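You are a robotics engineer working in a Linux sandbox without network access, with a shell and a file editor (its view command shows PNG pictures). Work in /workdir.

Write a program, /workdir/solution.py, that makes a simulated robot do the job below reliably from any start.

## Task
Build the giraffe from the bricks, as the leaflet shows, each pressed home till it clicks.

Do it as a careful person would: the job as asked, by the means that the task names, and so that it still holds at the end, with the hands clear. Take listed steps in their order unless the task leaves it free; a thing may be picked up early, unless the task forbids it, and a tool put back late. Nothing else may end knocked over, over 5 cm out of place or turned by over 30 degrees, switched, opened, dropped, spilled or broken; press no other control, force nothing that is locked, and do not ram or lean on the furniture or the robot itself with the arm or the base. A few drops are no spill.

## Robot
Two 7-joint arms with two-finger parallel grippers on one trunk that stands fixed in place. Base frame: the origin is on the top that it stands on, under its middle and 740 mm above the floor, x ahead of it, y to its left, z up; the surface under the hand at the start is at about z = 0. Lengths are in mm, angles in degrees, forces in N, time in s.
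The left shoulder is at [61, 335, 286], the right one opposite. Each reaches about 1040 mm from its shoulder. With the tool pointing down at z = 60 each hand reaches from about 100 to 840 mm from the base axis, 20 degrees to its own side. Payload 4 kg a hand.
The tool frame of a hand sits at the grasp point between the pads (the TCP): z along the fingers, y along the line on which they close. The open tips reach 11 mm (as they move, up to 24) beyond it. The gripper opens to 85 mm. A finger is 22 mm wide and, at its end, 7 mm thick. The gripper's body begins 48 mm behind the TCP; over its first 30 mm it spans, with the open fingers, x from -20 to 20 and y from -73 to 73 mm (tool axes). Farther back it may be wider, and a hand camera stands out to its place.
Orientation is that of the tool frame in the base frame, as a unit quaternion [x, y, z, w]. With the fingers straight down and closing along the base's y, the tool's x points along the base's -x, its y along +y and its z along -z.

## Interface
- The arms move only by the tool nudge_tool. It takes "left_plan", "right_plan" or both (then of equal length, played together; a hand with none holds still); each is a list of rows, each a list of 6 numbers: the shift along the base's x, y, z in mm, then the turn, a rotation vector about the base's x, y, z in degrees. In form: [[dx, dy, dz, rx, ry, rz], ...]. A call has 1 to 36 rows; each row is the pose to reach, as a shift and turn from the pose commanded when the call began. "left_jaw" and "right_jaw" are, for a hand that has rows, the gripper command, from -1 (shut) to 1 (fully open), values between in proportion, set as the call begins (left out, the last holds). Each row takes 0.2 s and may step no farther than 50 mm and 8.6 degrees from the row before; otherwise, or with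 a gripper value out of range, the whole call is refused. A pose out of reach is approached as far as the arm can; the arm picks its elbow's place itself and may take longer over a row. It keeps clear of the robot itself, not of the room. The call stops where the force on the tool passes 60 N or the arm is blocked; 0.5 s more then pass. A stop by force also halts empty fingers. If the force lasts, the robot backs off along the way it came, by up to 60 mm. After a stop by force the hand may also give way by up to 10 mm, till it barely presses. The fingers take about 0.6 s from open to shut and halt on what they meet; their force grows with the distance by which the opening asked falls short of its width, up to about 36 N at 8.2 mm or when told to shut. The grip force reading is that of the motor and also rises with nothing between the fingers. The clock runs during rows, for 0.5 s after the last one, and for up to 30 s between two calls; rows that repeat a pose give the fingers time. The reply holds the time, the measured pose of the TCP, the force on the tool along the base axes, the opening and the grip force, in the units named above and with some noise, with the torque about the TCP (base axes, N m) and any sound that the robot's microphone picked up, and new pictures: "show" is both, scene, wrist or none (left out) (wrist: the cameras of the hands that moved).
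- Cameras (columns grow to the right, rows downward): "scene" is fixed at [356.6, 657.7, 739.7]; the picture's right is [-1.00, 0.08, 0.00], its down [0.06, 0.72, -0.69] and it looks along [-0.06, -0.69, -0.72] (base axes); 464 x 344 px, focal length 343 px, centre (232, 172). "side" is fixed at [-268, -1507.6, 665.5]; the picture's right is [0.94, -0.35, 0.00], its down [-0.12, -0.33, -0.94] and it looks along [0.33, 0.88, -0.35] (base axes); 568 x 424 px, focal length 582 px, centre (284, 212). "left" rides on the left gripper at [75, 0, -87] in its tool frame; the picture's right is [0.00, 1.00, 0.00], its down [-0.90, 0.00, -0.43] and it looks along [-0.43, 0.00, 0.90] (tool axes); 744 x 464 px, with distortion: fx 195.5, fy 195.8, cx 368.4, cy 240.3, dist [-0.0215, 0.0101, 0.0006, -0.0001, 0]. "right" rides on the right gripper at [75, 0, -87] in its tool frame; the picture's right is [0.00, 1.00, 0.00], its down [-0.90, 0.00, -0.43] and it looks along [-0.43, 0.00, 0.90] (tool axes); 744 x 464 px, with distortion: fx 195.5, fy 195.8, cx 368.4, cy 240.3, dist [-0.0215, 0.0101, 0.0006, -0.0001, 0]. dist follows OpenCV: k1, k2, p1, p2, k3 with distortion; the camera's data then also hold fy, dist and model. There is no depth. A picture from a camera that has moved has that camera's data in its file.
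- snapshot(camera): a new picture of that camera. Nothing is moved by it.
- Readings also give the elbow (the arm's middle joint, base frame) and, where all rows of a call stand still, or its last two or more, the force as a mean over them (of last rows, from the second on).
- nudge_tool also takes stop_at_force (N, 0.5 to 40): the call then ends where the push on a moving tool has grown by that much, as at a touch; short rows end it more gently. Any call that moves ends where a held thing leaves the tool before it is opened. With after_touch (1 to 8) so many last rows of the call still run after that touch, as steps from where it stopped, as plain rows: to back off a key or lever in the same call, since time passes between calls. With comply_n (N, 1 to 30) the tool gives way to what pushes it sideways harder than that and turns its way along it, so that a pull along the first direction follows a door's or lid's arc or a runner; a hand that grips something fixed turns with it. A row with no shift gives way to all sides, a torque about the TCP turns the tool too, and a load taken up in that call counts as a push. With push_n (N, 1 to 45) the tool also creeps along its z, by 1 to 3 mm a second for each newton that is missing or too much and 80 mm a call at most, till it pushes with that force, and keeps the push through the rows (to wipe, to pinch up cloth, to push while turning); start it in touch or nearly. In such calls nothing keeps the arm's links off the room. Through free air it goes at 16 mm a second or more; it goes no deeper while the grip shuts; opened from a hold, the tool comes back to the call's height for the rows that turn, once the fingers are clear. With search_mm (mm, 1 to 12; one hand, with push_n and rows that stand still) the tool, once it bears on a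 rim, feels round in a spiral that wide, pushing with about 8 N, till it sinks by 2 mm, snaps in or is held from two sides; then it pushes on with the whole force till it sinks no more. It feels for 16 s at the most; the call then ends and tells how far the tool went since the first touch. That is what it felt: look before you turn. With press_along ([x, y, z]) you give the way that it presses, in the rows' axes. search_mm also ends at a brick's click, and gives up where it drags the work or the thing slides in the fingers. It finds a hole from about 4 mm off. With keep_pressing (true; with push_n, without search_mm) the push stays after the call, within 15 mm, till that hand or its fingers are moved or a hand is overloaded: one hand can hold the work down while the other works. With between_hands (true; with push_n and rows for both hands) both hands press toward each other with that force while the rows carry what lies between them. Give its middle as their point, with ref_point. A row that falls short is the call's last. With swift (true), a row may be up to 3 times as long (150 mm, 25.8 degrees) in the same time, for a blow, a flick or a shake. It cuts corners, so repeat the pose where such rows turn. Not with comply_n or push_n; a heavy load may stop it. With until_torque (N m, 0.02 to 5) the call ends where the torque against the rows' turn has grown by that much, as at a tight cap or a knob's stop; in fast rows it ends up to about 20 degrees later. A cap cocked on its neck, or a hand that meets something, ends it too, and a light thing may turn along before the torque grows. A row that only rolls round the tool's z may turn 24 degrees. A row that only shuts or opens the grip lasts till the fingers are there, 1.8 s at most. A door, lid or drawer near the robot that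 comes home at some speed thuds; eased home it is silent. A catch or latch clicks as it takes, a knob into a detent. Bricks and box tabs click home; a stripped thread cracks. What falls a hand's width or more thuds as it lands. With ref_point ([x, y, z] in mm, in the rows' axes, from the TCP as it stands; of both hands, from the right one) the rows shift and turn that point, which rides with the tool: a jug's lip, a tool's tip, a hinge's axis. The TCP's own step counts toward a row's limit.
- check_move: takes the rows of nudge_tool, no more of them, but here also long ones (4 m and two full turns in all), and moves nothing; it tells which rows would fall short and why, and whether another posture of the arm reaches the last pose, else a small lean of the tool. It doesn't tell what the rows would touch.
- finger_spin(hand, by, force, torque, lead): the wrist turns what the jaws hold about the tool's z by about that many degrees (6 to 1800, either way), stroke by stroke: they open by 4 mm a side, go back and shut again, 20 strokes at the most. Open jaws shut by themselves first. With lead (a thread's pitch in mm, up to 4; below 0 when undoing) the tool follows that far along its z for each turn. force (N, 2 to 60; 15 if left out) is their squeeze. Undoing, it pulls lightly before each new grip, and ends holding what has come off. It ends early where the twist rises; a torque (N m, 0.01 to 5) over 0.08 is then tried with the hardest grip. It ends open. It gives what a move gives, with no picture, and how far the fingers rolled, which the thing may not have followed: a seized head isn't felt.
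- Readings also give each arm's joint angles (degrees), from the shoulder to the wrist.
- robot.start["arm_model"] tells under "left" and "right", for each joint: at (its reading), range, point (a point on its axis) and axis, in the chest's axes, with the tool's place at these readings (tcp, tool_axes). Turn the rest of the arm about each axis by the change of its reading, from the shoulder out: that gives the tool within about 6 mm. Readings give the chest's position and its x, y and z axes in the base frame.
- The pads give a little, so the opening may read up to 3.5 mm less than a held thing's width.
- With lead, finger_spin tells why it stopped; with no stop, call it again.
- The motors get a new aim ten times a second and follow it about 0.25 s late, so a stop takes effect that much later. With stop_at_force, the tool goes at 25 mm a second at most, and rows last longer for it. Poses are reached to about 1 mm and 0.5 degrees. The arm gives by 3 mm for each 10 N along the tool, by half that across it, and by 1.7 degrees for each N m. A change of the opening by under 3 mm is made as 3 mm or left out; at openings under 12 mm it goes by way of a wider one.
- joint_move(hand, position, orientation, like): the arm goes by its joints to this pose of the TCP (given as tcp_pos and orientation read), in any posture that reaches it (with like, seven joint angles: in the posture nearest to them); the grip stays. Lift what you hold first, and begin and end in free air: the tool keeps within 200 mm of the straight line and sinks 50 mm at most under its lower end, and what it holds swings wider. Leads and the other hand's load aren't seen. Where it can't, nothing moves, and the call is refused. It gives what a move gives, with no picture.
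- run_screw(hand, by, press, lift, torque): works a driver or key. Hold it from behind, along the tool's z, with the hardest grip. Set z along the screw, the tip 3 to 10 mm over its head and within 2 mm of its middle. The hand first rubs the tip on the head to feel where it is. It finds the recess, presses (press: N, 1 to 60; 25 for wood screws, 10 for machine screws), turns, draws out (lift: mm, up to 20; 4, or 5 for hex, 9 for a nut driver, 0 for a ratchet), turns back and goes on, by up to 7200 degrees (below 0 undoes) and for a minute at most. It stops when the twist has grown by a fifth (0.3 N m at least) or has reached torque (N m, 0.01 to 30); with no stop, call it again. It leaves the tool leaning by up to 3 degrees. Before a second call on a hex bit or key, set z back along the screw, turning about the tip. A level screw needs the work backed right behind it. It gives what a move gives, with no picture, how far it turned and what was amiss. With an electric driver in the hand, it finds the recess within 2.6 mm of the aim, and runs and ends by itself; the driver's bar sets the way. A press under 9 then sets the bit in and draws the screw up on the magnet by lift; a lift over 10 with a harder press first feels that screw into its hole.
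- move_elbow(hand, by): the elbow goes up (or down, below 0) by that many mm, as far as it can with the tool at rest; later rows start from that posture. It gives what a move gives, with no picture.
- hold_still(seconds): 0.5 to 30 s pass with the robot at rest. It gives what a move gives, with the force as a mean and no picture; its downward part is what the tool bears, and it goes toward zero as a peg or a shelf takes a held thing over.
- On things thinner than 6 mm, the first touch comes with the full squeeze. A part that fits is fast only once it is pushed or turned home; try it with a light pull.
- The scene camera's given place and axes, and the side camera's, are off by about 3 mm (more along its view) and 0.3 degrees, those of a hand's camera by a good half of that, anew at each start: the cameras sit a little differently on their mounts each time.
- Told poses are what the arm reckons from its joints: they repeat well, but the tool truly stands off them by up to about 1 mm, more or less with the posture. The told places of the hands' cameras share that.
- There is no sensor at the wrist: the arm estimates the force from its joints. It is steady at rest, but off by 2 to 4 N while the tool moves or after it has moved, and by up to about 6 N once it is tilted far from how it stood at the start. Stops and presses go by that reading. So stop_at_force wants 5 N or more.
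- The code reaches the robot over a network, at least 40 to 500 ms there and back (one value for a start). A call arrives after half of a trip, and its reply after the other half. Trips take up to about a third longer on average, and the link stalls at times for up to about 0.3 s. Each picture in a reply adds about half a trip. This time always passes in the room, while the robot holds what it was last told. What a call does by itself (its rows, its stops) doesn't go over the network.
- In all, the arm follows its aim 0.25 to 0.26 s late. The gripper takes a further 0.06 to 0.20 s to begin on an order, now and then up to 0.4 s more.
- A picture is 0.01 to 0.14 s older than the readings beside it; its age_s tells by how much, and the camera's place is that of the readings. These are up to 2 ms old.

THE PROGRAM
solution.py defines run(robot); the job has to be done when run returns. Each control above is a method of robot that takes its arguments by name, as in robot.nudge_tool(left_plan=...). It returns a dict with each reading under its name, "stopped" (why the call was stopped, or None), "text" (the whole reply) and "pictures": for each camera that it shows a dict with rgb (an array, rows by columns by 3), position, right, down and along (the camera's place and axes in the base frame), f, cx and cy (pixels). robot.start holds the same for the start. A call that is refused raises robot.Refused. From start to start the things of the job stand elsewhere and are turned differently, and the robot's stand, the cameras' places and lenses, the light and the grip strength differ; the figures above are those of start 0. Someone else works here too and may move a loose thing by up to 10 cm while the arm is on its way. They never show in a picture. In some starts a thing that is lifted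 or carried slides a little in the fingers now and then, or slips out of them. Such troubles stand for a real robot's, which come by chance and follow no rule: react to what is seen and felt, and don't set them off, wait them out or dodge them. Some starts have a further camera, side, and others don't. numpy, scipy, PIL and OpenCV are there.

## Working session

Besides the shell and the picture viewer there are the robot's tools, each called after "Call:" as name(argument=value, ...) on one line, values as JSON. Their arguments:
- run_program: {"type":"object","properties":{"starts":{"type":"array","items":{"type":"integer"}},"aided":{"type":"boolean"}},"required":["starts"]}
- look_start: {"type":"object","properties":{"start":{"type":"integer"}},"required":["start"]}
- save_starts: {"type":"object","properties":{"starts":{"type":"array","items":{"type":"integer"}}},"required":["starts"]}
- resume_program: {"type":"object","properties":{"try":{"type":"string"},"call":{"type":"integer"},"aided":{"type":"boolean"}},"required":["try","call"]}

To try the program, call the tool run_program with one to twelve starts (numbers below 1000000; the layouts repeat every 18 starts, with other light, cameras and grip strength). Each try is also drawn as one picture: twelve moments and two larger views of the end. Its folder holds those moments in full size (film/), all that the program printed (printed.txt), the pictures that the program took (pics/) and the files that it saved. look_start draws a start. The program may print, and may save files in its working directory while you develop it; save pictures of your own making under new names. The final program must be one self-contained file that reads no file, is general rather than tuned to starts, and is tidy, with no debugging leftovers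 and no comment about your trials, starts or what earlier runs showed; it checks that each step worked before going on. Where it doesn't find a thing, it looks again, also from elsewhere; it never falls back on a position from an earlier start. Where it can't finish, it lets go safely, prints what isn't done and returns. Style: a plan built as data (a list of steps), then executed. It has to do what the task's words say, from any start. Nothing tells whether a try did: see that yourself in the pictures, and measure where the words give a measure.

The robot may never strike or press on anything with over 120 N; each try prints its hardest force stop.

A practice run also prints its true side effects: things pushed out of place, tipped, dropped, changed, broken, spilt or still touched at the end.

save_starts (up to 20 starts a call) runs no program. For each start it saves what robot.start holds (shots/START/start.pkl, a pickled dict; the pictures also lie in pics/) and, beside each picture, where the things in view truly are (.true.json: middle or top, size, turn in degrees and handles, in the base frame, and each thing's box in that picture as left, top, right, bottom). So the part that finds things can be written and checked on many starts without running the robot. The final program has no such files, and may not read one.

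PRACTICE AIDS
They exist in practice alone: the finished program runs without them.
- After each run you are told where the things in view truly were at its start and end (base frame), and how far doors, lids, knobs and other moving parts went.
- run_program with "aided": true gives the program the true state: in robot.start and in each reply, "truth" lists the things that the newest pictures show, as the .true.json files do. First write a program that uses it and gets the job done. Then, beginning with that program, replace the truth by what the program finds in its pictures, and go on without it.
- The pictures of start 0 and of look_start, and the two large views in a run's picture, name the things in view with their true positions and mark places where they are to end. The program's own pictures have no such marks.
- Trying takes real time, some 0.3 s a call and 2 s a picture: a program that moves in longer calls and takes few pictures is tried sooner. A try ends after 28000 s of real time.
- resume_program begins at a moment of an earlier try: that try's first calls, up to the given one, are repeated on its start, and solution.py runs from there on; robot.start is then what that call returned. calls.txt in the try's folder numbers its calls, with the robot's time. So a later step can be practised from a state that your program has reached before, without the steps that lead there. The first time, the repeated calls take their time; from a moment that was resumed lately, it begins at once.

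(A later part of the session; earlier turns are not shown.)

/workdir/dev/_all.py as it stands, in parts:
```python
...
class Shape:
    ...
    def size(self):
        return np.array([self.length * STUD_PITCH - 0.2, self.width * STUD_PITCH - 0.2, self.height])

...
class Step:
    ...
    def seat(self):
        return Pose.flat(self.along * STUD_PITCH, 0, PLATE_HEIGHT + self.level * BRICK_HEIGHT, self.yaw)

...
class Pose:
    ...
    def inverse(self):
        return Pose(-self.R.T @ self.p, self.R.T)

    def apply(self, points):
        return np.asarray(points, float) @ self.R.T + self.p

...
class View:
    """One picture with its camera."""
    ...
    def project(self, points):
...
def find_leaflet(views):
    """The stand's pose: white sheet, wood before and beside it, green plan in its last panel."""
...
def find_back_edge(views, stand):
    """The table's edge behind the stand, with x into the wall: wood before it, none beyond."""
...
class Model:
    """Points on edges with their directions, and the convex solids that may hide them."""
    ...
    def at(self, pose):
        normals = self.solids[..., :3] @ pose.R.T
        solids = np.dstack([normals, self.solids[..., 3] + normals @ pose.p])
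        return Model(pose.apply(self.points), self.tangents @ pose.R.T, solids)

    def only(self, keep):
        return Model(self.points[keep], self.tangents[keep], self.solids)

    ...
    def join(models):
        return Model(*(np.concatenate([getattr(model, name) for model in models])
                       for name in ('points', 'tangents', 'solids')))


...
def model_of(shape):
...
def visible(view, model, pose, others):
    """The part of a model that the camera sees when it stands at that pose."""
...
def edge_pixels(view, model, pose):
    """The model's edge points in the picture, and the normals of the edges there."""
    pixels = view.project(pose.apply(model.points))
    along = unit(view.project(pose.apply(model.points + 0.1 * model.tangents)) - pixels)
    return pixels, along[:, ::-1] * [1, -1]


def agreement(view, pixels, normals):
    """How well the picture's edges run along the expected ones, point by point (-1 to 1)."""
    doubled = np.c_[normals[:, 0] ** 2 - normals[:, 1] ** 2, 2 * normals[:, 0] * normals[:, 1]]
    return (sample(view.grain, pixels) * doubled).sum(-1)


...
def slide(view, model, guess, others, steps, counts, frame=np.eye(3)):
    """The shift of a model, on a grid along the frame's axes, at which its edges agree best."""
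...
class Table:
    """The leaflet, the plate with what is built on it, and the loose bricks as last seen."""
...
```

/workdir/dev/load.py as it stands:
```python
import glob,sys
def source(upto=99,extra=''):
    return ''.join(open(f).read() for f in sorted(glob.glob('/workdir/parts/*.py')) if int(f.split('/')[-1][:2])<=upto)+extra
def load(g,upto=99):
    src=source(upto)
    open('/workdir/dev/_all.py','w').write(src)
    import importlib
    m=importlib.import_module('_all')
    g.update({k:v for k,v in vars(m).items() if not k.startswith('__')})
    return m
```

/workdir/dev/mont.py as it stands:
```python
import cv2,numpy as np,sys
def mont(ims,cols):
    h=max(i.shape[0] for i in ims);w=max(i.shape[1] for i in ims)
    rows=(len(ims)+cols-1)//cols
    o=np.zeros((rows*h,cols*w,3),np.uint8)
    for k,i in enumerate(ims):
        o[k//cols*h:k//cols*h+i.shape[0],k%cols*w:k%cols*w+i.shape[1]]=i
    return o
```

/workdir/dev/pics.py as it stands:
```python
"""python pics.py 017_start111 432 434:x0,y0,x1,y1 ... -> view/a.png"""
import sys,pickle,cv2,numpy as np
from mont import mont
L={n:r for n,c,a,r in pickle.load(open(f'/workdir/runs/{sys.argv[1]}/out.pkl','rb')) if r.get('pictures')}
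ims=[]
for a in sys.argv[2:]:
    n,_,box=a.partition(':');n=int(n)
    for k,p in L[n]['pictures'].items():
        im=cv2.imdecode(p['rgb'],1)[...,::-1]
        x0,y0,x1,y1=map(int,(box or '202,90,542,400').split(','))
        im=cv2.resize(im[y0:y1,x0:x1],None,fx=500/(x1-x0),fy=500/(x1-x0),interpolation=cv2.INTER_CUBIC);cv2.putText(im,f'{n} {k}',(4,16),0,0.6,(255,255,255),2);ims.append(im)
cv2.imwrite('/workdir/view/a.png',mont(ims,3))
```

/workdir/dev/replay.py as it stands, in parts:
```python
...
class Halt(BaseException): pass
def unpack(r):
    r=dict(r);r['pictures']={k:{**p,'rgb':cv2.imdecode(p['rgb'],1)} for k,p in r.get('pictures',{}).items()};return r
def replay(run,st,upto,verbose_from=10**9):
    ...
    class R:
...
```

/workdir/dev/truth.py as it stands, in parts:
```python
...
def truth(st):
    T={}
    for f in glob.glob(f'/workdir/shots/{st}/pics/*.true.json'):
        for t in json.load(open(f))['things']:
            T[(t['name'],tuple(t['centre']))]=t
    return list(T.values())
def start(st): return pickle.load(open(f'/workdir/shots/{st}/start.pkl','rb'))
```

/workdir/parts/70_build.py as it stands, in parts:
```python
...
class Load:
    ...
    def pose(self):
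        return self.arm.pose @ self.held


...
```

View /workdir/view/a.png

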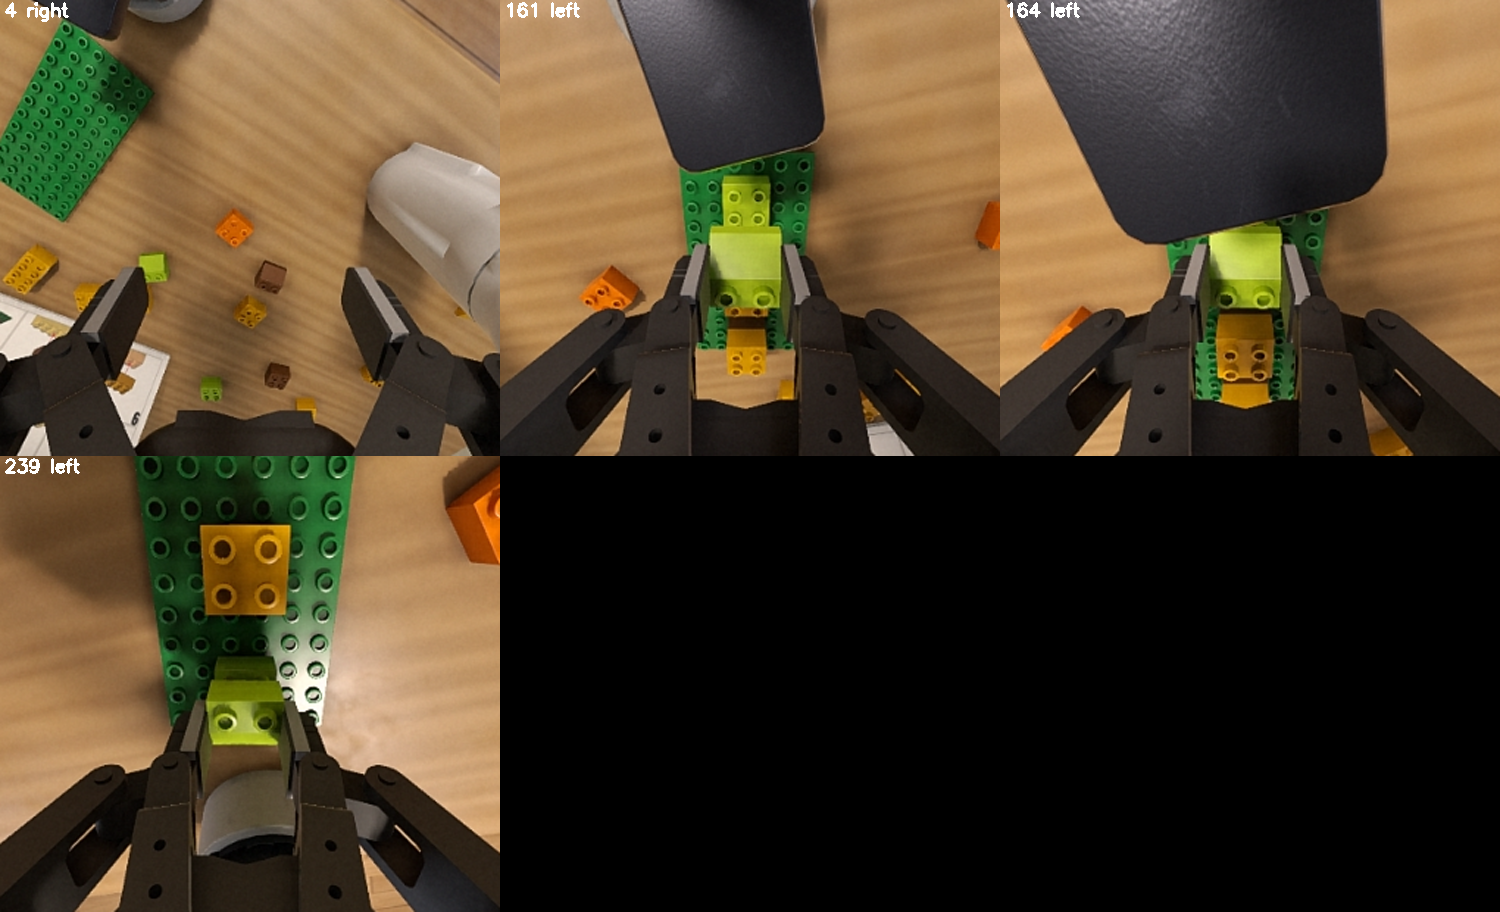

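```bash
cd /workdir; cat parts/20_kin.py
```

```text
# ---------------------------------------------------------------------------------------------
# The robot's body: kinematics, clearance, routes
# ---------------------------------------------------------------------------------------------

TRUNK = [Capsule((0, 0, -20), (0, 0, 15), 52), Capsule((0, 0, 0), (0, 0, 100), 38),
         Box(Pose.flat(-25, 0, 103), np.array([100, 30, 18])),
         Capsule((-5, 0, 115), (-145, 0, 660), 22), Capsule((-140, 0, 660), (-90, 0, 850), 75)]

# Balls (x, y, z, radius) in the tool frame that cover the hand behind the fingers.
HAND_BALLS = np.array(
    [(0, 0, z, 42) for z in range(-280, -119, 32)]
    + [(0, 0, -100, 36), (0, -18, -72, 26), (0, 18, -72, 26), (-43, 0, -96, 22), (-43, 0, -116, 22),
       (55, 0, -116, 14), (82, -9, -100, 21), (82, 9, -100, 21),
       (58, -30, -156, 24), (58, 0, -156, 24), (58, 30, -156, 24)], float)
JOINT_MARGIN = np.array([6, 6, 6, 4, 6, 5, 5])


def tip_reach(opening):
    """How far the finger tips stand beyond the TCP; they swing on a link as they close."""
    return float(np.sqrt(57.0 ** 2 - (opening / 2 - 5) ** 2) - 32.5)


def finger_balls(opening):
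    y, z = opening / 2, tip_reach(opening)
    one = ([(x, y + 3.5, z - 4, 4.5) for x in (-7.5, 0, 7.5)]
           + [(x, y + 4, z - back, 6) for x in (-6, 6) for back in (13, 23, 33)]
           + [(x, y + 14, z - 46, 14) for x in (-6, 6)]
           + [(0, y / 2 + 32, z - 64, 21), (0, y / 2 + 28, -72, 21)])
    return np.array(one + [(x, -y, z, r) for x, y, z, r in one], float)


class Chain:
    """Kinematics of one arm, for many postures at once."""

    def __init__(self, model, chest):
        self.at = np.array(model['at'])
        self.low, self.high = np.array(model['range']).T + np.outer([1, -1], JOINT_MARGIN)
        self.points = chest.apply(model['point'])
        self.axes = unit(model['axis']) @ chest.R.T
        self.tool = chest @ Pose(np.array(model['tcp']),
                                 Rotation.from_matrix(np.array(model['tool_axes']).T).as_matrix())
        self.foot = self.points[0] * [1, 1, 0]
        self.column = Capsule(self.foot, self.foot + UP * self.points[1, 2], 58)

    def forward(self, q):
        """Joint places, joint axes, TCP places and tool rotations of the postures q."""
        angles = np.radians(np.atleast_2d(q) - self.at)
        count = len(angles)
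        rot, shift = np.tile(np.eye(3), (count, 1, 1)), np.zeros((count, 3))
        points, axes = np.empty((2, count, 7, 3))
        for i, (point, axis) in enumerate(zip(self.points, self.axes)):
            points[:, i], axes[:, i] = rot @ point + shift, rot @ axis
            cross, angle = np.cross(np.eye(3), axis), angles[:, i, None, None]
            rot = rot @ (np.eye(3) + np.sin(angle) * cross + (1 - np.cos(angle)) * (cross @ cross))
            shift = points[:, i] - rot @ point
        return points, axes, rot @ self.tool.p + shift, rot @ self.tool.R

    def pose(self, q):
        _, _, place, rot = self.forward(q)
        return Pose(place[0], rot[0])

    def solve(self, places, rots, seeds, keep_swivel=False, rounds=40):
        """Postures near the seeds that reach the poses, and which of them do."""
        q, lever = np.array(seeds, float), 250.0
        for _ in range(rounds):
            points, axes, place, rot = self.forward(q)
            twist = Rotation.from_matrix(rots @ rot.transpose(0, 2, 1)).as_rotvec()
            error = np.hstack([places - place, lever * twist])
            reached = np.linalg.norm(error, axis=1) < 0.3
            if reached.all():
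                break
            jac = np.concatenate([np.cross(axes, place[:, None] - points), lever * axes], 2)
            if keep_swivel:
                jac[:, 2] = 0
            normal = jac.transpose(0, 2, 1) @ jac + 50 * np.eye(6)
            step = np.degrees(jac @ np.linalg.solve(normal, error[..., None]))[..., 0]
            q += step / np.maximum(1, np.abs(step).max(1, keepdims=True) / 20)
            q[:, 3] = np.clip(q[:, 3], self.low[3], self.high[3])
            if keep_swivel:
                q = (q + 180) % 360 - 180
        return q, reached & ((q >= self.low) & (q <= self.high)).all(1)

    def postures(self, pose):
        """The elbow-up postures that reach a pose, the plainest first."""
        wrist = pose.apply(self.tool.inverse().apply(self.points[5]))
        span = np.linalg.norm(wrist - self.points[1])
        if not 235 < span < 740:
            return []
        heading = np.degrees(np.arctan2(*(wrist - self.foot)[1::-1])) * self.axes[0, 2]
        seeds = np.array([(heading, span / 12, swivel, 200 - span / 4.2, 0, bend, 0)
                          for swivel in (0, 25, -25) for bend in (45, -45)])
        _, axes, _, rot = self.forward(seeds)
        side = rot[:, :, 1]
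        seeds[:, 6] = np.degrees(np.arctan2((np.cross(side, pose.R[:, 1]) * axes[:, 6]).sum(1),
                                            side @ pose.R[:, 1]))
        q, good = self.solve(pose.p, pose.R, seeds, keep_swivel=True)
        found = []
        for one in sorted(q[good], key=self.strain):
            if all(np.abs(one - other).max() > 5 for other in found):
                found.append(one)
        return found

    def strain(self, q):
        """How awkward a posture is: twisted, or near the ends of its joints."""
        room = np.minimum(q - self.low, self.high - q)
        return abs(q[2]) / 25 + abs(q[4]) / 60 + (np.maximum(0, 1 - room / 14) ** 2).sum() * 3

    def follow(self, q, poses):
        """Postures along a short way of the tool, or None where a joint runs out."""
        way, good = self.solve(np.array([pose.p for pose in poses]),
                               np.array([pose.R for pose in poses]), [q] * len(poses), rounds=15)
        return way if good.all() else None

    def capsules(self, q):
        """The arm as an obstacle to the other one."""
        (points,), _, (place,), (rot,) = self.forward(q)
        return [self.column, Capsule(points[1], points[3], 62), Capsule(points[3], points[5], 55),
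                Capsule(points[5], place - 140 * rot[:, 2], 50),
                Capsule(place - 120 * rot[:, 2], place - 60 * rot[:, 2], 105)]

    def clearance(self, q, tool_balls, obstacles):
        """For each posture, the free space round the arm and round each of the tool's balls."""
        points, _, place, rot = self.forward(q)
        shares = np.linspace(0, 1, 7)[:, None]
        upper = points[:, None, 1] + shares[2:] * (points[:, None, 3] - points[:, None, 1])
        fore = points[:, None, 3] + shares[1:] * (points[:, None, 5] - points[:, None, 3])
        hand = place[:, None] + tool_balls[:, :3] @ rot.transpose(0, 2, 1)
        centres = np.concatenate([upper, fore, hand], 1)
        radii = np.r_[[60] * 5, [52] * 6, tool_balls[:, 3]]
        free = centres[..., 2].copy()
        for obstacle in obstacles:
            free = np.minimum(free, obstacle.distance(centres))
        own = np.minimum(self.column.distance(hand),
                         Capsule(points[:, None, 1], points[:, None, 3], 55).distance(hand))
        free[:, 11:] = np.minimum(free[:, 11:], own)
        return free - radii

    def route(self, start, goal, tool_balls, obstacles, rng):
        """Waypoints of a free way through joint space, or None."""
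        ends = self.clearance(np.array([start, goal]), tool_balls, obstacles)
        needed = np.minimum(ends.min(0) - 3, 25)

        def line(a, b):
            return np.linspace(a, b, int(np.abs(a - b).max() / 2) + 3)

        def free(a, b):
            return all((self.clearance(q, tool_balls, obstacles) >= needed).all()
                       for q in (line(a, b)[::6], line(a, b)))

        def near(q):
            spread = rng.uniform(0.2, 1.5) * np.array([25, 25, 8, 25, 15, 25, 30])
            lean_back = np.array([0, -0.6, 0, 0, 0, 0, 0])
            return np.clip(q + spread * (rng.normal(size=7) + lean_back), self.low, self.high)

        def length(way):
            return np.abs(np.diff(way, axis=0)).max(1).sum()

        if free(start, goal):
            return [goal]
        ways, outs, ins = [], [], []
        for attempt in range(400):
            via = near(start + rng.uniform() * (goal - start))
            leaves, arrives = free(start, via), free(via, goal)
            if leaves and arrives:
                ways.append([start, via, goal])
            elif leaves:
                outs.append(via)
                ways += [[start, via, other, goal] for other in ins[-4:] if free(via, other)]
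            elif arrives:
                ins.append(via)
                ways += [[start, other, via, goal] for other in outs[-4:] if free(other, via)]
            if len(ways) >= 8 or (ways and attempt > 60):
                break
        return min(ways, key=length)[1:] if ways else None

    def split(self, start, goal):
        """Cut a joint move into pieces along which the tool stays near a straight line."""
        _, _, places, _ = self.forward(np.linspace(start, goal, 15))
        stray = Capsule(places[0], places[-1] + 1e-3, 0).distance(places).max()
        sink = min(places[0, 2], places[-1, 2]) - places[:, 2].min()
        if stray < 150 and sink < 35:
            return [goal]
        middle = (start + goal) / 2
        return self.split(start, middle) + self.split(middle, goal)
```

View /workdir/start0/pics/000_side.png

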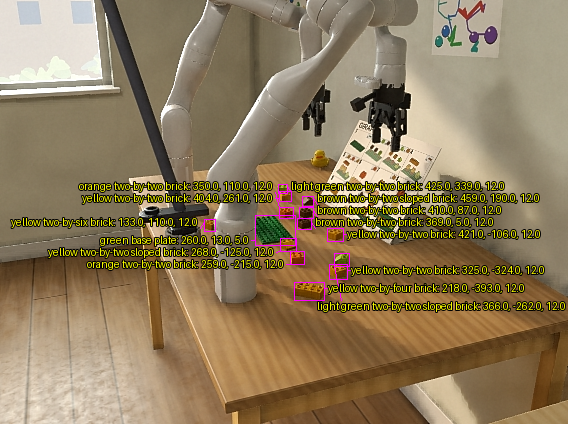

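```bash
cd /workdir; cat dev/replay.py dev/ed.py; cat parts/30_view.py | sed -n 1,107p
```

```text
"""b=replay(run,start,upto): runs the current parts on the logged replies; gives the Builder at that call"""
from load import *; M=load(globals())
import pickle,glob,cv2,numpy as np,traceback
np.set_printoptions(suppress=True,precision=1,linewidth=200)
class Halt(BaseException): pass
def unpack(r):
    r=dict(r);r['pictures']={k:{**p,'rgb':cv2.imdecode(p['rgb'],1)} for k,p in r.get('pictures',{}).items()};return r
def replay(run,st,upto,verbose_from=10**9):
    LOG=pickle.load(open(f'/workdir/runs/{int(run):03d}_start{st}/out.pkl','rb'))
    class R:
        start=unpack(LOG[0][3]);i=0
        class Refused(Exception): pass
        def __getattr__(s,name):
            def f(**a):
                R.asked=(name,a)
                if R.i+1>=len(LOG) or LOG[R.i+1][0]>upto: raise Halt
                R.i+=1;n,c,a0,r=LOG[R.i]
                if c!=name or ('position' in a and np.abs(np.subtract(a['position'],a0['position'])).max()>3): print('diverged at',n,c,name);raise Halt
                if 'refused' in r: raise R.Refused(r['refused'])
                return unpack(r)
            return f
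    M.refused=M.record=lambda *a:0;M.TEST_OFFSET=lambda:np.zeros(3)
    M.note=lambda *a:print(LOG[R.i][0],*a) if LOG[R.i][0]>=verbose_from else 0
    b=M.Builder(R())
    try: b.survey();b.carry_out(M.PLAN)
    except Halt as e: b.tb=e.__traceback__
    b.asked=R.asked
    return b
def frames(b):
    out={};t=b.tb
    while t: out[t.tb_frame.f_code.co_name]=t.tb_frame.f_locals;t=t.tb_next
    return out
def edit(p,*pairs):
    p='/workdir/parts/'+p;s=open(p).read()
    for a,b in pairs:
        assert s.count(a)==1,(p,a,s.count(a));s=s.replace(a,b)
    open(p,'w').write(s)
def between(p,a,b,new):
    p='/workdir/parts/'+p;s=open(p).read()
    i=s.index(a);j=s.index(b,i) if b else len(s)
    open(p,'w').write(s[:i]+new+s[j:])
# ---------------------------------------------------------------------------------------------
# Pictures
# ---------------------------------------------------------------------------------------------

def ramp(x, low, high):
    return np.clip((x - low) / (high - low), 0, 1)


def sample(image, pixels):
    """Bilinear values of an image at pixel places of any shape; zero outside."""
    flat = np.asarray(pixels, np.float32).reshape(-1, 2)
    count = len(flat)
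    grid = np.resize(flat, (count // 512 + 1, 512, 2))
    values = cv2.remap(image, grid, None, cv2.INTER_LINEAR, borderMode=cv2.BORDER_CONSTANT)
    return values.reshape(-1, *image.shape[2:])[:count].reshape(pixels.shape[:-1] + image.shape[2:])


class View:
    """One picture with its camera."""

    def __init__(self, picture):
        self.rgb = np.asarray(picture['rgb'], np.float32)
        axes = np.array([picture['right'], picture['down'], picture['along']]).T
        self.pose = Pose(np.array(picture['position'], float),
                         Rotation.from_matrix(axes).as_matrix())
        self.focal = np.array([picture['f'], picture.get('fy', picture['f'])])
        self.centre = np.array([picture['cx'], picture['cy']]) - 0.5
        self.dist = np.array(picture.get('dist', np.zeros(5)), float)
        self.size = np.array(self.rgb.shape[1::-1])

    def project(self, points):
        local = (points - self.pose.p) @ self.pose.R
        depth = np.maximum(local[..., 2], 1e-3)
        x, y = np.clip(local[..., 0] / depth, -4, 4), np.clip(local[..., 1] / depth, -4, 4)
        k1, k2, p1, p2, k3 = self.dist
        r2 = x * x + y * y
        radial = 1 + r2 * (k1 + r2 * (k2 + r2 * k3))
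        bent = np.stack([x * radial + 2 * p1 * x * y + p2 * (r2 + 2 * x * x),
                         y * radial + 2 * p2 * x * y + p1 * (r2 + 2 * y * y)], -1)
        return bent * self.focal + self.centre

    def meet(self, pixels, height):
        """Where the rays of these pixels meet the level plane at that height."""
        bent = (np.asarray(pixels, float).reshape(-1, 1, 2) - self.centre) / self.focal
        straight = cv2.undistortPoints(bent, np.eye(3), self.dist)[:, 0]
        rays = np.c_[straight, np.ones(len(straight))] @ self.pose.R.T
        return self.pose.p + rays * (height - self.pose.p[2]) / np.minimum(rays[:, 2:], -1e-3)

    @cached_property
    def colours(self):
        """For each colour, how well each pixel fits it (0 to 1), judged against the table's wood."""
        smooth = cv2.GaussianBlur(self.rgb, (0, 0), 0.8)
        red, green, blue = cv2.split(np.log(smooth + 6))
        warm, deep = red - green, green - blue
        wood = (warm > 0.08) & (warm < 0.5) & (deep > 0.15) & (deep < 0.9) & (red > 4.2) & (red < 5.54)
        wood = wood if wood.any() else ~wood
        warm, deep, light = (plane - np.median(plane[wood]) for plane in (warm, deep, red))
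        rust = cv2.GaussianBlur(warm - 0.42 * deep, (0, 0), 0.8)
        vivid = ramp(deep + light.clip(None, 0), 0.25, 0.6) * ramp(light, -1.1, -0.8)
        reddish = ramp(warm + smooth[..., 1] / 420, 0.49, 0.59)     # bright light pales the hue
        gleaming = ramp(light, 0.0, 0.2)
        lime = ramp(-warm, 0.14, 0.25) * ramp(warm, -0.8, -0.6) * ramp(deep + 0.4 * warm, 0.1, 0.35)
        chestnut = ramp(rust - 0.03 * ramp(light, -0.4, -0.1), 0.05, 0.13) * ramp(deep, -0.4, -0.25)
        olive = ramp(-rust, 0.1, 0.18) * ramp(warm, -0.3, -0.15) * ramp(-light, 0.45, 0.65)     # lit by the plate
        return {
            'yellow': vivid * (1 - reddish) * ramp(warm, -0.22, -0.12),
            'orange': np.maximum(vivid * reddish, gleaming * ramp(rust, 0.08, 0.16)),
            'brown': (1 - vivid) * (1 - gleaming) * np.maximum(chestnut, olive * ramp(deep, 0.05, 0.2))
            * ramp(-deep, -1.1, -0.8),
            'lime': lime,
            'green': ramp(-warm, 0.35, 0.55) * (1 - lime),
            'paper': ramp(-deep, 0.15, 0.27) * ramp(light, -0.5, -0.2) * ramp(warm, -0.5, -0.35),
            'wood': ramp(-np.abs(rust), -0.12, -0.06) * ramp(-np.abs(deep), -0.25, -0.15)
            * ramp(light, -1.2, -0.9)}

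    @cached_property
    def slopes(self):
        """The colour picture's derivatives along its columns and rows: 2 x 3 planes."""
        smooth = cv2.GaussianBlur(self.rgb, (0, 0), 0.6)
        return [cv2.Scharr(smooth, cv2.CV_32F, *order, scale=1 / 32) for order in ((1, 0), (0, 1))]

    @cached_property
    def grain(self):
        """The direction of edges as (cos, sin) of the doubled angle, long where they are clear."""
        dx, dy = self.slopes
        xx, yy, xy = (dx * dx).sum(2), (dy * dy).sum(2), (dx * dy).sum(2)
        floor = (2.0 + 0.02 * cv2.GaussianBlur(self.rgb.max(2), (0, 0), 2)) ** 2
        scale = floor + cv2.GaussianBlur(xx + yy, (0, 0), 1.2) / 2 + (xx + yy) / 2
        return cv2.GaussianBlur(np.dstack([(xx - yy) / scale, 2 * xy / scale]), (0, 0), 0.6)


def search(score, best, stages):
    """Climb to the best parameters on ever finer grids; a stage is (steps, steps to each side)."""
    for steps, counts in stages:
        grid = np.array(list(itertools.product(*(range(-n, n + 1) for n in counts))))
        tried = best + grid * steps
        scores = score(tried)
        best = tried[scores.argmax()]
    return best, float(scores.max())


def spread_flat(points, params):
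    """The points, turned about z and shifted along the table by each row (x, y, yaw)."""
    rots = Rotation.from_euler('z', params[:, 2], degrees=True).as_matrix()
    return points @ rots.transpose(0, 2, 1) + (params * [1, 1, 0])[:, None]
```

```bash
cd /workdir; cat parts/40_model.py
```

```text
# ---------------------------------------------------------------------------------------------
# Fitting the edges of a known shape to a picture
# ---------------------------------------------------------------------------------------------

STUD_RADIUS, BORE_RADIUS, TUBE_RADIUS, WALL, SLOPE_LIP = 4.7, 2.8, 6.0, 2.0, 6.0
FACES = 10


@dataclass(eq=False)
class Model:
    """Points on edges with their directions, and the convex solids that may hide them."""
    points: np.ndarray
    tangents: np.ndarray
    solids: np.ndarray      # solid, face, (normal, distance from the origin)

    def at(self, pose):
        normals = self.solids[..., :3] @ pose.R.T
        solids = np.dstack([normals, self.solids[..., 3] + normals @ pose.p])
        return Model(pose.apply(self.points), self.tangents @ pose.R.T, solids)

    def only(self, keep):
        return Model(self.points[keep], self.tangents[keep], self.solids)

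    @staticmethod
    def join(models):
        return Model(*(np.concatenate([getattr(model, name) for model in models])
                       for name in ('points', 'tangents', 'solids')))


NO_SOLIDS = np.zeros((0, FACES, 4))


def solid(normals, corners, shrink=0.0):
    """The convex hull of the corners, given the normals of its faces."""
    normals = np.resize(unit(normals), (FACES, 3))
    return np.c_[normals, (normals @ np.transpose(corners)).max(1) - shrink]


def box_solid(low, high, pose=Pose.flat(0, 0)):
    corners = pose.apply(list(itertools.product(*zip(low, high))))
    return solid(np.vstack([pose.R.T, -pose.R.T]), corners)


def hidden(points, eye, solids):
    """Which points have one of the solids between them and the eye."""
    blocked = np.zeros(len(points), bool)
    for faces in solids:
        outside = points @ faces[:, :3].T - faces[:, 3]
        rate = (eye - points) @ faces[:, :3].T + 1e-9
        crossing = -outside / rate
        blocked |= (np.where(rate < 0, crossing, 0).max(1).clip(0)
                    < np.where(rate > 0, crossing, 1).min(1).clip(None, 1))
    return blocked


@lru_cache
def corners_of(shape):
    """The corners of the brick's body: its side profile at both sides."""
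    x, y, z = shape.size * [0.5, 0.5, 1]
    front = [(x, SLOPE_LIP), (0, z)] if shape.sloped else [(x, z)]
    return np.array([[(a, side, b) for a, b in [(-x, 0), (x, 0), *front, (-x, z)]] for side in (-y, y)])


@lru_cache
def studs_of(shape):
    """The middles of the studs' feet."""
    xs, ys = ((np.arange(n) - (n - 1) / 2) * STUD_PITCH for n in (shape.length, shape.width))
    return np.array([(x, y, shape.height) for x in xs for y in ys if x < 0 or not shape.sloped])


@lru_cache
def model_of(shape):
    points, tangents = [], []

    def line(a, b):
        count = max(int(np.linalg.norm(b - a) / 2), 2)
        points.append(a + np.outer((np.arange(count) + 0.5) / count, b - a))
        tangents.append(np.tile(unit(b - a), (count, 1)))

    def ring(centre, radius, count):
        angle = (np.arange(count) + 0.5) * 2 * np.pi / count
        points.append(centre + radius * np.c_[np.cos(angle), np.sin(angle), 0 * angle])
        tangents.append(np.c_[-np.sin(angle), np.cos(angle), 0 * angle])
        return points[-1]

    near, far = corners_of(shape)
    for a, b in [*zip(near, far), *zip(near, np.roll(near, 1, 0)), *zip(far, np.roll(far, 1, 0))]:
        line(a, b)
    normals = np.cross(np.roll(near, -1, 0) - near, [0, 1, 0])
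    solids = [solid([*-normals, (0, 1, 0), (0, -1, 0)], [*near, *far], shrink=0.15)]
    octagon = [turn('z', 45 * i)[0] for i in range(8)] + [UP, -UP]
    for foot in studs_of(shape):
        top = foot + STUD_HEIGHT * UP
        ring(top, BORE_RADIUS, 12)
        rims = [*ring(top, STUD_RADIUS, 12), *ring(foot, STUD_RADIUS, 8)]
        solids.append(solid(octagon, rims, shrink=0.3))
    rim = np.array([(-1, -1, 0), (1, -1, 0), (1, 1, 0), (-1, 1, 0)]) * (shape.size / 2 - WALL)
    for a, b in zip(rim, np.roll(rim, 1, 0)):
        line(a, b)
    for x in (np.arange(shape.length - 1) - (shape.length - 2) / 2) * STUD_PITCH:
        ring([x, 0, 0], TUBE_RADIUS, 16)
    return Model(np.vstack(points), np.vstack(tangents), np.array(solids))


def hand_solids(tool, opening):
    """The parts of the gripper that its own camera sees."""
    y, tip = opening / 2, tip_reach(opening)
    parts = [((-12, y - 0.4, tip - 40), (12, y + 9, tip + 1)), ((-14, y - 1, tip - 60), (15, y + 16, tip - 24)),
             ((-21, y / 2 + 4, -90), (21, y / 2 + 56, tip - 42))]
    parts += [((x0, -y1, z0), (x1, -y0, z1)) for (x0, y0, z0), (x1, y1, z1) in parts]
    parts.append(((-30, -50, -130), (24, 50, -55)))
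    return np.array([box_solid(low, high, tool) for low, high in parts])


def visible(view, model, pose, others):
    """The part of a model that the camera sees when it stands at that pose."""
    world = pose.apply(model.points)
    pixels = view.project(world)
    keep = ((pixels > 3) & (pixels < view.size - 4)).all(1)
    keep[keep] = ~hidden(world[keep], view.pose.p, others)
    keep[keep] = ~hidden(model.points[keep], pose.inverse().apply(view.pose.p), model.solids)
    return model.only(keep)


def edge_pixels(view, model, pose):
    """The model's edge points in the picture, and the normals of the edges there."""
    pixels = view.project(pose.apply(model.points))
    along = unit(view.project(pose.apply(model.points + 0.1 * model.tangents)) - pixels)
    return pixels, along[:, ::-1] * [1, -1]


def agreement(view, pixels, normals):
    """How well the picture's edges run along the expected ones, point by point (-1 to 1)."""
    doubled = np.c_[normals[:, 0] ** 2 - normals[:, 1] ** 2, 2 * normals[:, 0] * normals[:, 1]]
    return (sample(view.grain, pixels) * doubled).sum(-1)


def twisted(pose, frame, twist):
    """A pose shifted and turned about its own origin by a twist given in the frame's axes."""
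    spin = Rotation.from_rotvec(frame @ twist[3:], degrees=True).as_matrix()
    return Pose(pose.p + frame @ twist[:3], spin @ pose.R)


def refine(view, model, guess, play, others, frame=np.eye(3), reaches=(2.0, 1.5, 1.2, 1.0, 1.0)):
    """Draw a model onto the nearest edges. Play is the leeway of the guess: 3 shifts, 3 turns.

    Gives the pose and the mean agreement of the edges there.
    """
    seen = visible(view, model, guess, others)
    if len(seen.points) < 20:
        return guess, 0.0
    twist, stiffness = np.zeros(6), np.diag(1 / np.square(play))
    for reach in reaches:
        pixels, normals = edge_pixels(view, seen, twisted(guess, frame, twist))
        offsets = np.linspace(-reach, reach, 17)
        probes = pixels[:, None] + offsets[:, None] * normals[:, None]
        dx, dy = (sample(plane, probes) for plane in view.slopes)
        nx, ny = normals[:, 0, None, None], normals[:, 1, None, None]
        strength = (np.linalg.norm(dx * nx + dy * ny, axis=2)
                    - 0.5 * np.linalg.norm(dx * ny - dy * nx, axis=2)).clip(0)
        peak = strength.argmax(1)
        top = strength.max(1)
        near_top = (strength - 0.8 * top[:, None]).clip(0) + 1e-9
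        miss = (near_top * offsets).sum(1) / near_top.sum(1)
        weight = (top ** 2 / (top ** 2 + 5.0 ** 2) * (peak > 0) * (peak < len(offsets) - 1)
                  / (1 + (miss / (0.45 * reach)) ** 2))
        jac = np.stack([((view.project(twisted(guess, frame, twist + 0.01 * axis).apply(seen.points))
                          - pixels) * normals).sum(1) / 0.01 for axis in np.eye(6)], 1)
        weighted = jac.T * weight / 0.6 ** 2
        twist = twist + np.linalg.solve(weighted @ jac + stiffness, weighted @ miss - stiffness @ twist)
    pose = twisted(guess, frame, twist)
    return pose, float(agreement(view, *edge_pixels(view, seen, pose)).mean())


def slide(view, model, guess, others, steps, counts, frame=np.eye(3)):
    """The shift of a model, on a grid along the frame's axes, at which its edges agree best."""
    seen = visible(view, model, guess, others)
    if len(seen.points) < 20:
        return guess, -1.0
    seen = seen.only(slice(None, None, len(seen.points) // 400 + 1))
    normals = edge_pixels(view, seen, guess)[1]
    world = guess.apply(seen.points)

    def score(shifts):
        return agreement(view, view.project(world + (shifts @ frame.T)[:, None]), normals).mean(1)

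    shift, best = search(score, np.zeros(3), [(steps, counts)])
    return guess.shifted(frame @ shift), best
```

```bash
cd /workdir/dev; cat > slab.py <<'E'
from replay import *
from mont import mont
import itertools
L={n:r for n,c,a,r in pickle.load(open('/workdir/runs/022_start50/out.pkl','rb')) if r.get('pictures')}
ims=[]
for n in (4,161,164,189,32):
    p=list(unpack(L[n])['pictures'].values())[0];v=M.View(p);im=np.ascontiguousarray(p['rgb'][...,::-1])
    im=cv2.resize(im,None,fx=1,fy=1)
    lo,hi=(-125,-30,85),(75,30,121)
    C=np.array(list(itertools.product(*zip(lo,hi))),float)
    for a,b in itertools.combinations(C,2):
        if (a!=b).sum()==1:
            P=np.linspace(a,b,40);ok=((P-v.pose.p)@v.pose.R[:,2])>8
            for q in v.project(P[ok]): cv2.circle(im,tuple(np.int32(q)),1,(0,0,255),-1)
    cv2.circle(im,tuple(np.int32(v.project(np.array([20.8,11.1,10])))),6,(255,255,0),1)
    ims.append(im);print(n,v.pose.p)
cv2.imwrite('/workdir/view/a.png',mont(ims[:4],2))
E
OMP_NUM_THREADS=1 python slab.py
```

```text
4 [ 54.9 115.9 311.3]
161 [ 48.7   3.3 203.8]
164 [ 47.8   4.3 155.1]
189 [ 48.3   4.2 156.2]
32 [193.3   1.7 248.9]
```

View /workdir/view/a.png

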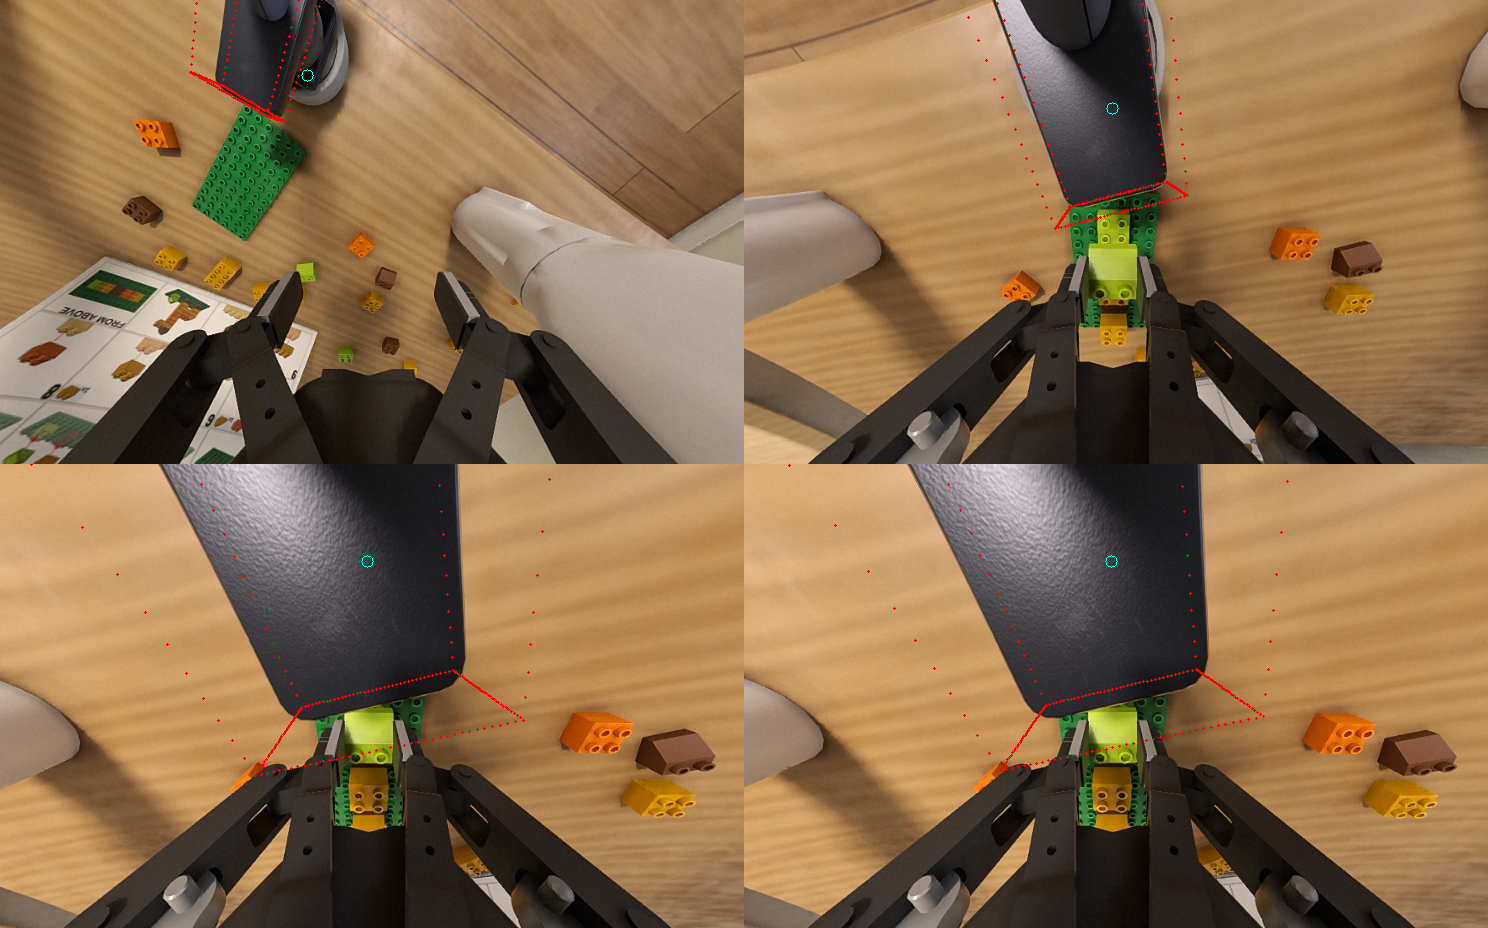

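```bash
cd /workdir/dev; OMP_NUM_THREADS=1 python pics.py 022_start56 44:272,130,472,330 130:272,130,472,330; cat seatstat.py | head -40; grep -h "] seat" ../runs/02[12]_*/printed.txt | awk '{print $5}' | sort -n | head -30 | tr '\n' ' '; grep -E "\] seat" ../runs/022_start56/printed.txt | tr '\n' ' '
```

```text
import re,sys,glob,numpy as np
for f in sorted(sum((glob.glob(f'/workdir/runs/{a}*/printed.txt') for a in sys.argv[1:]),[])):
    print(f.split('/')[-2]);line=''
    for l in open(f):
        m=re.match(r'\[(\d+) \d+\] +(\S+) (.*)',l)
        if not m: continue
        n,k,r=m.groups()
        if k=='transfer': name=re.sub(r'leaflet step | brick| \[.*','',r)
        if k=='touch':
            if line: print(line)
            line=f'{n:>3} {name[:22]:22} '+re.match(r'\[.*?\]',r).group(0).replace('  ',' ')
        if k=='wiggled': line+=' w'+re.match(r'\[.*?\]',r).group(0).replace('  ',' ')
        if k=='press' and line:
            v=r.replace('[',' ').replace(']',' ').split();line+=f' |{float(v[1]):.1f} {float(v[4]):.0f}N'+'*'*int(v[5])
    print(line)
0.18 0.22 0.28 0.28 0.32 0.32 0.35 0.38 0.40 0.41 0.41 0.43 0.44 0.44 0.45 0.45 0.45 0.46 0.47 0.47 0.47 0.47 0.47 0.47 0.48 0.48 0.48 0.49 0.49 0.49 [24 67] seat 48 0.61 [44 103] seat 92 0.18 [65 139] seat 96 0.28 [88 182] seat 88 0.54 [108 216] seat 48 0.71 [130 262] seat 86 0.22 [151 295] seat 96 0.32 [171 329] seat 94 0.50 [195 380] seat 36 1.00 [233 446] seat 48 0.58 [256 492] seat 84 0.41 [284 545] seat 84 0.51 [305 586] seat 48 0.49 [328 634] seat 48 0.55 [350 673] seat 21 1.00 [373 720] seat 48 0.58 [395 771] seat 52 0.53 
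```

View /workdir/view/a.png

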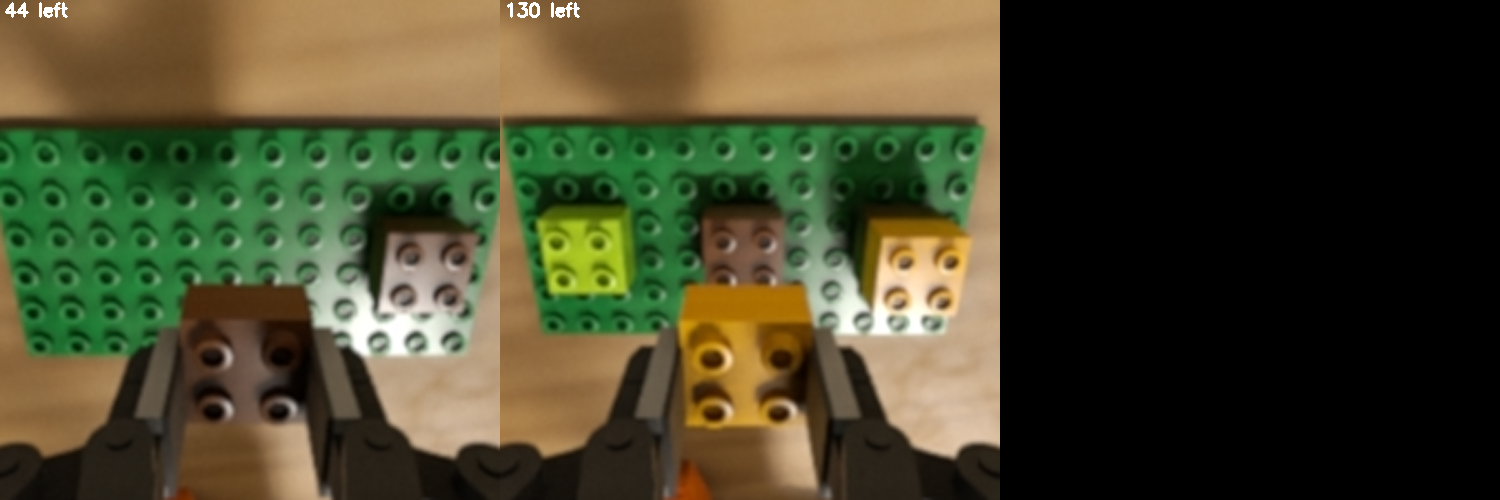

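```bash
cd /workdir; grep -H "] seat" runs/*/printed.txt | awk '$5<0.3' | sed 's/runs.//; s/.printed.txt//' ; ls runs | tr '\n' ' '; cat dev/x_drop.py
```

```text
017_start110:[25 60] seat 24 0.19
021_start41:[364 690] seat 80 0.28
022_start56:[44 103] seat 92 0.18
022_start56:[65 139] seat 96 0.28
022_start56:[130 262] seat 86 0.22
002_start0 003_start0 004_start0 005_start0 006_start0 007_start0 008_start0 009_start0 009_start1 010_start0 011_start1 012_start20 012_start21 012_start22 012_start23 012_start24 012_start25 013_start26 013_start27 013_start28 013_start29 013_start30 013_start31 013_start32 013_start33 014_start22 014_start23 015_start23 016_start23 017_start110 017_start111 018_start114 018_start118 018_start124 018_start125 019_start38 019_start39 020_start39 021_start39 021_start40 021_start41 021_start43 021_start44 021_start45 022_start47 022_start48 022_start49 022_start50 022_start51 022_start56 

_approach=Builder.approach;DROPPED=set();DR=np.random.default_rng(int(time.time()))
def _drop_approach(self,step,stop):
    if step not in DROPPED and DR.uniform()<0.6:
        DROPPED.add(step);arm=stop.arm
        self.park(*(o for o in self.arms if o is not arm))
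        q=arm.q+DR.uniform(0.2,0.95)*(stop.q-arm.q)
        p=arm.chain.pose(q);p=Pose(np.r_[p.p[:2],max(p.p[2],self.table.height+110)],p.R@turn('y',DR.uniform(-40,25))@turn('x',DR.uniform(-15,15)))
        qq,ok=arm.chain.solve(p.p,p.R,[q])
        if ok[0]:
            self.travel(arm,qq[0])
            d=unit(np.r_[DR.normal(size=2),0.2])
            try: arm.move(arm.aim.shifted(25*d),opening=60,stride=8)
            except Trouble: pass
            note('DROP',step,arm.pose.p)
            raise Trouble('injected drop')
    _approach(self,step,stop)
Builder.approach=_drop_approach
```

```bash
cd /workdir/dev; cat > baretest.py <<'E'
from replay import *
import sys
def both(table,view,plate,step,hand):
    others=[o for o in table.built if o.level<=step.level and o!=step]
    build=M.Model.join([M.model_of(M.PLATE)]+[M.model_of(o.shape).at(o.seat) for o in others])
    seen=M.visible(view,build,plate,hand)
    local=step.seat.inverse().apply(seen.points)
    under=(np.abs(local[:,:2])<step.shape.size[:2]/2-1).all(1)&(np.abs(local[:,2]-4)<1)
    if under.sum()<=40: return None
    a=M.agreement(view,*M.edge_pixels(view,seen,plate))
    s=M.slide(view,seen.only(under),plate,M.NO_SOLIDS,(.5,.5,.5),(1,1,1))[1]
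    return a[under].mean(),s,a.mean()
s0,b0=M.Table.seat_shows,M.Table.brick_shows
def s1(self,view,plate,step,hand):
    r=both(self,view,plate,step,hand)
    if r: print('bare %.2f %.2f %.2f'%r)
    return s0(self,view,plate,step,hand)
def b1(self,view,plate,step,hand):
    r=both(self,view,plate,step,hand)
    if r: print('full %.2f %.2f %.2f'%r)
    return b0(self,view,plate,step,hand)
M.Table.seat_shows,M.Table.brick_shows=s1,b1
replay(22,int(sys.argv[1]),10**6)
E
export OMP_NUM_THREADS=1; (python baretest.py 56 > /tmp/b56.txt 2>&1 & python baretest.py 48 > /tmp/b48.txt 2>&1; wait); for f in /tmp/b56.txt /tmp/b48.txt; do grep -v "^bare\|^full" $f; grep bare $f | sort | tr '\n' ';'; echo; grep full $f | sort | tr '\n' ';'; echo; done
```

```text
leaflet step 2, brown 2x2 brick: the seat is not bare
leaflet step 3, yellow 2x2 brick: the seat is not bare
bare 0.18 0.20 0.50;bare 0.22 0.24 0.48;bare 0.28 0.31 0.51;bare 0.32 0.34 0.50;bare 0.41 0.42 0.42;bare 0.49 0.52 0.45;bare 0.50 0.50 0.40;bare 0.51 0.53 0.41;bare 0.53 0.57 0.37;bare 0.54 0.54 0.63;bare 0.55 0.57 0.46;bare 0.58 0.59 0.37;bare 0.58 0.59 0.55;bare 0.61 0.61 0.49;bare 0.71 0.71 0.62;leaflet step 2, brown 2x2 brick: the seat is not bare;leaflet step 3, yellow 2x2 brick: the seat is not bare;
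full -0.01 0.01 0.34;full -0.01 0.07 0.44;full -0.01 0.08 0.47;full -0.02 0.02 0.44;full -0.02 0.03 0.39;full -0.03 -0.02 0.32;full -0.03 0.00 0.43;full -0.03 0.05 0.47;full -0.04 0.01 0.56;full -0.05 -0.01 0.35;full -0.05 -0.01 0.43;full -0.05 -0.03 0.30;full -0.05 -0.03 0.35;full -0.05 0.04 0.42;full -0.06 -0.04 0.56;
bare 0.32 0.33 0.53;bare 0.38 0.40 0.54;bare 0.40 0.41 0.57;bare 0.49 0.51 0.59;bare 0.54 0.54 0.50;bare 0.56 0.58 0.46;bare 0.59 0.60 0.48;bare 0.60 0.60 0.55;bare 0.63 0.64 0.53;bare 0.67 0.67 0.53;bare 0.70 0.70 0.51;bare 0.72 0.74 0.49;bare 0.74 0.74 0.73;bare 0.82 0.82 0.60;
full -0.00 0.07 0.49;full -0.01 0.00 0.44;full -0.02 0.05 0.49;full -0.03 0.07 0.45;full -0.04 0.01 0.46;full -0.04 0.06 0.49;full -0.05 -0.01 0.44;full -0.05 -0.02 0.43;full -0.05 0.01 0.51;full -0.06 -0.01 0.40;full -0.06 -0.04 0.38;full -0.07 -0.02 0.43;full -0.09 -0.01 0.51;full -0.11 -0.07 0.57;full 0.04 0.06 0.60;
```

```bash
cd /workdir/dev; cat truth.py load.py; cat > duck.py <<'E'
from replay import *
from truth import *
import json
M.note=lambda *a:0
for n in range(18):
    s=start(n);T=truth(n)
    views=[M.View(p) for p in s['pictures'].values()]
    st=M.find_leaflet(views);e=M.find_back_edge(views,st)
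    if n==0: print(T if not isinstance(T,dict) else list(T.items())[:3])
    break
E
OMP_NUM_THREADS=1 python duck.py | cut -c1-1500
```

```text
import json,glob,numpy as np,pickle
def truth(st):
    T={}
    for f in glob.glob(f'/workdir/shots/{st}/pics/*.true.json'):
        for t in json.load(open(f))['things']:
            T[(t['name'],tuple(t['centre']))]=t
    return list(T.values())
def start(st): return pickle.load(open(f'/workdir/shots/{st}/start.pkl','rb'))
import glob,sys
def source(upto=99,extra=''):
    return ''.join(open(f).read() for f in sorted(glob.glob('/workdir/parts/*.py')) if int(f.split('/')[-1][:2])<=upto)+extra
def load(g,upto=99):
    src=source(upto)
    open('/workdir/dev/_all.py','w').write(src)
    import importlib
    m=importlib.import_module('_all')
    g.update({k:v for k,v in vars(m).items() if not k.startswith('__')})
    return m
[{'name': 'green base plate', 'centre': [260.0, 13.0, 5.0], 'size': [192.0, 96.0, 11.0], 'yaw': 87.0, 'tilt': 0, 'foot_top_z': [0.0, 11.0], 'box': [208, 9, 358, 109]}, {'name': 'brown two-by-two brick', 'centre': [369.0, 5.0, 12.0], 'size': [32.0, 32.0, 23.0], 'yaw': -170.0, 'tilt': 0, 'foot_top_z': [0.0, 23.0], 'box': [280, 135, 308, 161]}, {'name': 'brown two-by-two brick', 'centre': [410.0, 87.0, 12.0], 'size': [32.0, 32.0, 23.0], 'yaw': 101.0, 'tilt': 0, 'foot_top_z': [0.0, 23.0], 'box': [334, 162, 357, 186]}, {'name': 'light green two-by-two brick', 'centre': [425.0, 339.0, 12.0], 'size': [32.0, 32.0, 23.0], 'yaw': -22.0, 'tilt': 0, 'foot_top_z': [0.0, 23.0], 'box': [476, 171, 507, 196]}, {'name': 'yellow two-by-two brick', 'centre': [421.0, -106.0, 12.0], 'size': [32.0, 32.0, 23.0], 'yaw': -155.0, 'tilt': 0, 'foot_top_z': [0.0, 23.0], 'box': [219, 168, 251, 195]}, {'name': 'yellow two-by-two brick', 'centre':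 [256.0, 255.0, 12.0], 'size': [32.0, 32.0, 23.0], 'yaw': -152.0, 'tilt': 0, 'foot_top_z': [0.0, 23.0], 'box': [445, 33, 480, 79]}, {'name': 'light green two-by-two sloped brick', 'centre': [366.0, -262.0, 12.0], 'size': [32.0, 32.0, 23.0], 'yaw': 142.0, 'tilt': 0, 'foot_top_z': [0.0, 23.0], 'box': [108, 130, 149, 162]}, {'name': 'yellow two-by-six brick', 'centre': [133.0, 110.0, 12.0], 'size': [96.0, 32.0, 23.0], 'yaw': 30.0, 'tilt': 0, 'foot_top_z': [0.0, 23.0]}, {'name': 'yellow two-by-two sloped brick', 'centre': [268.0, -125.0, 12.0], 'size': [32.0, 32.0, 23.0
```

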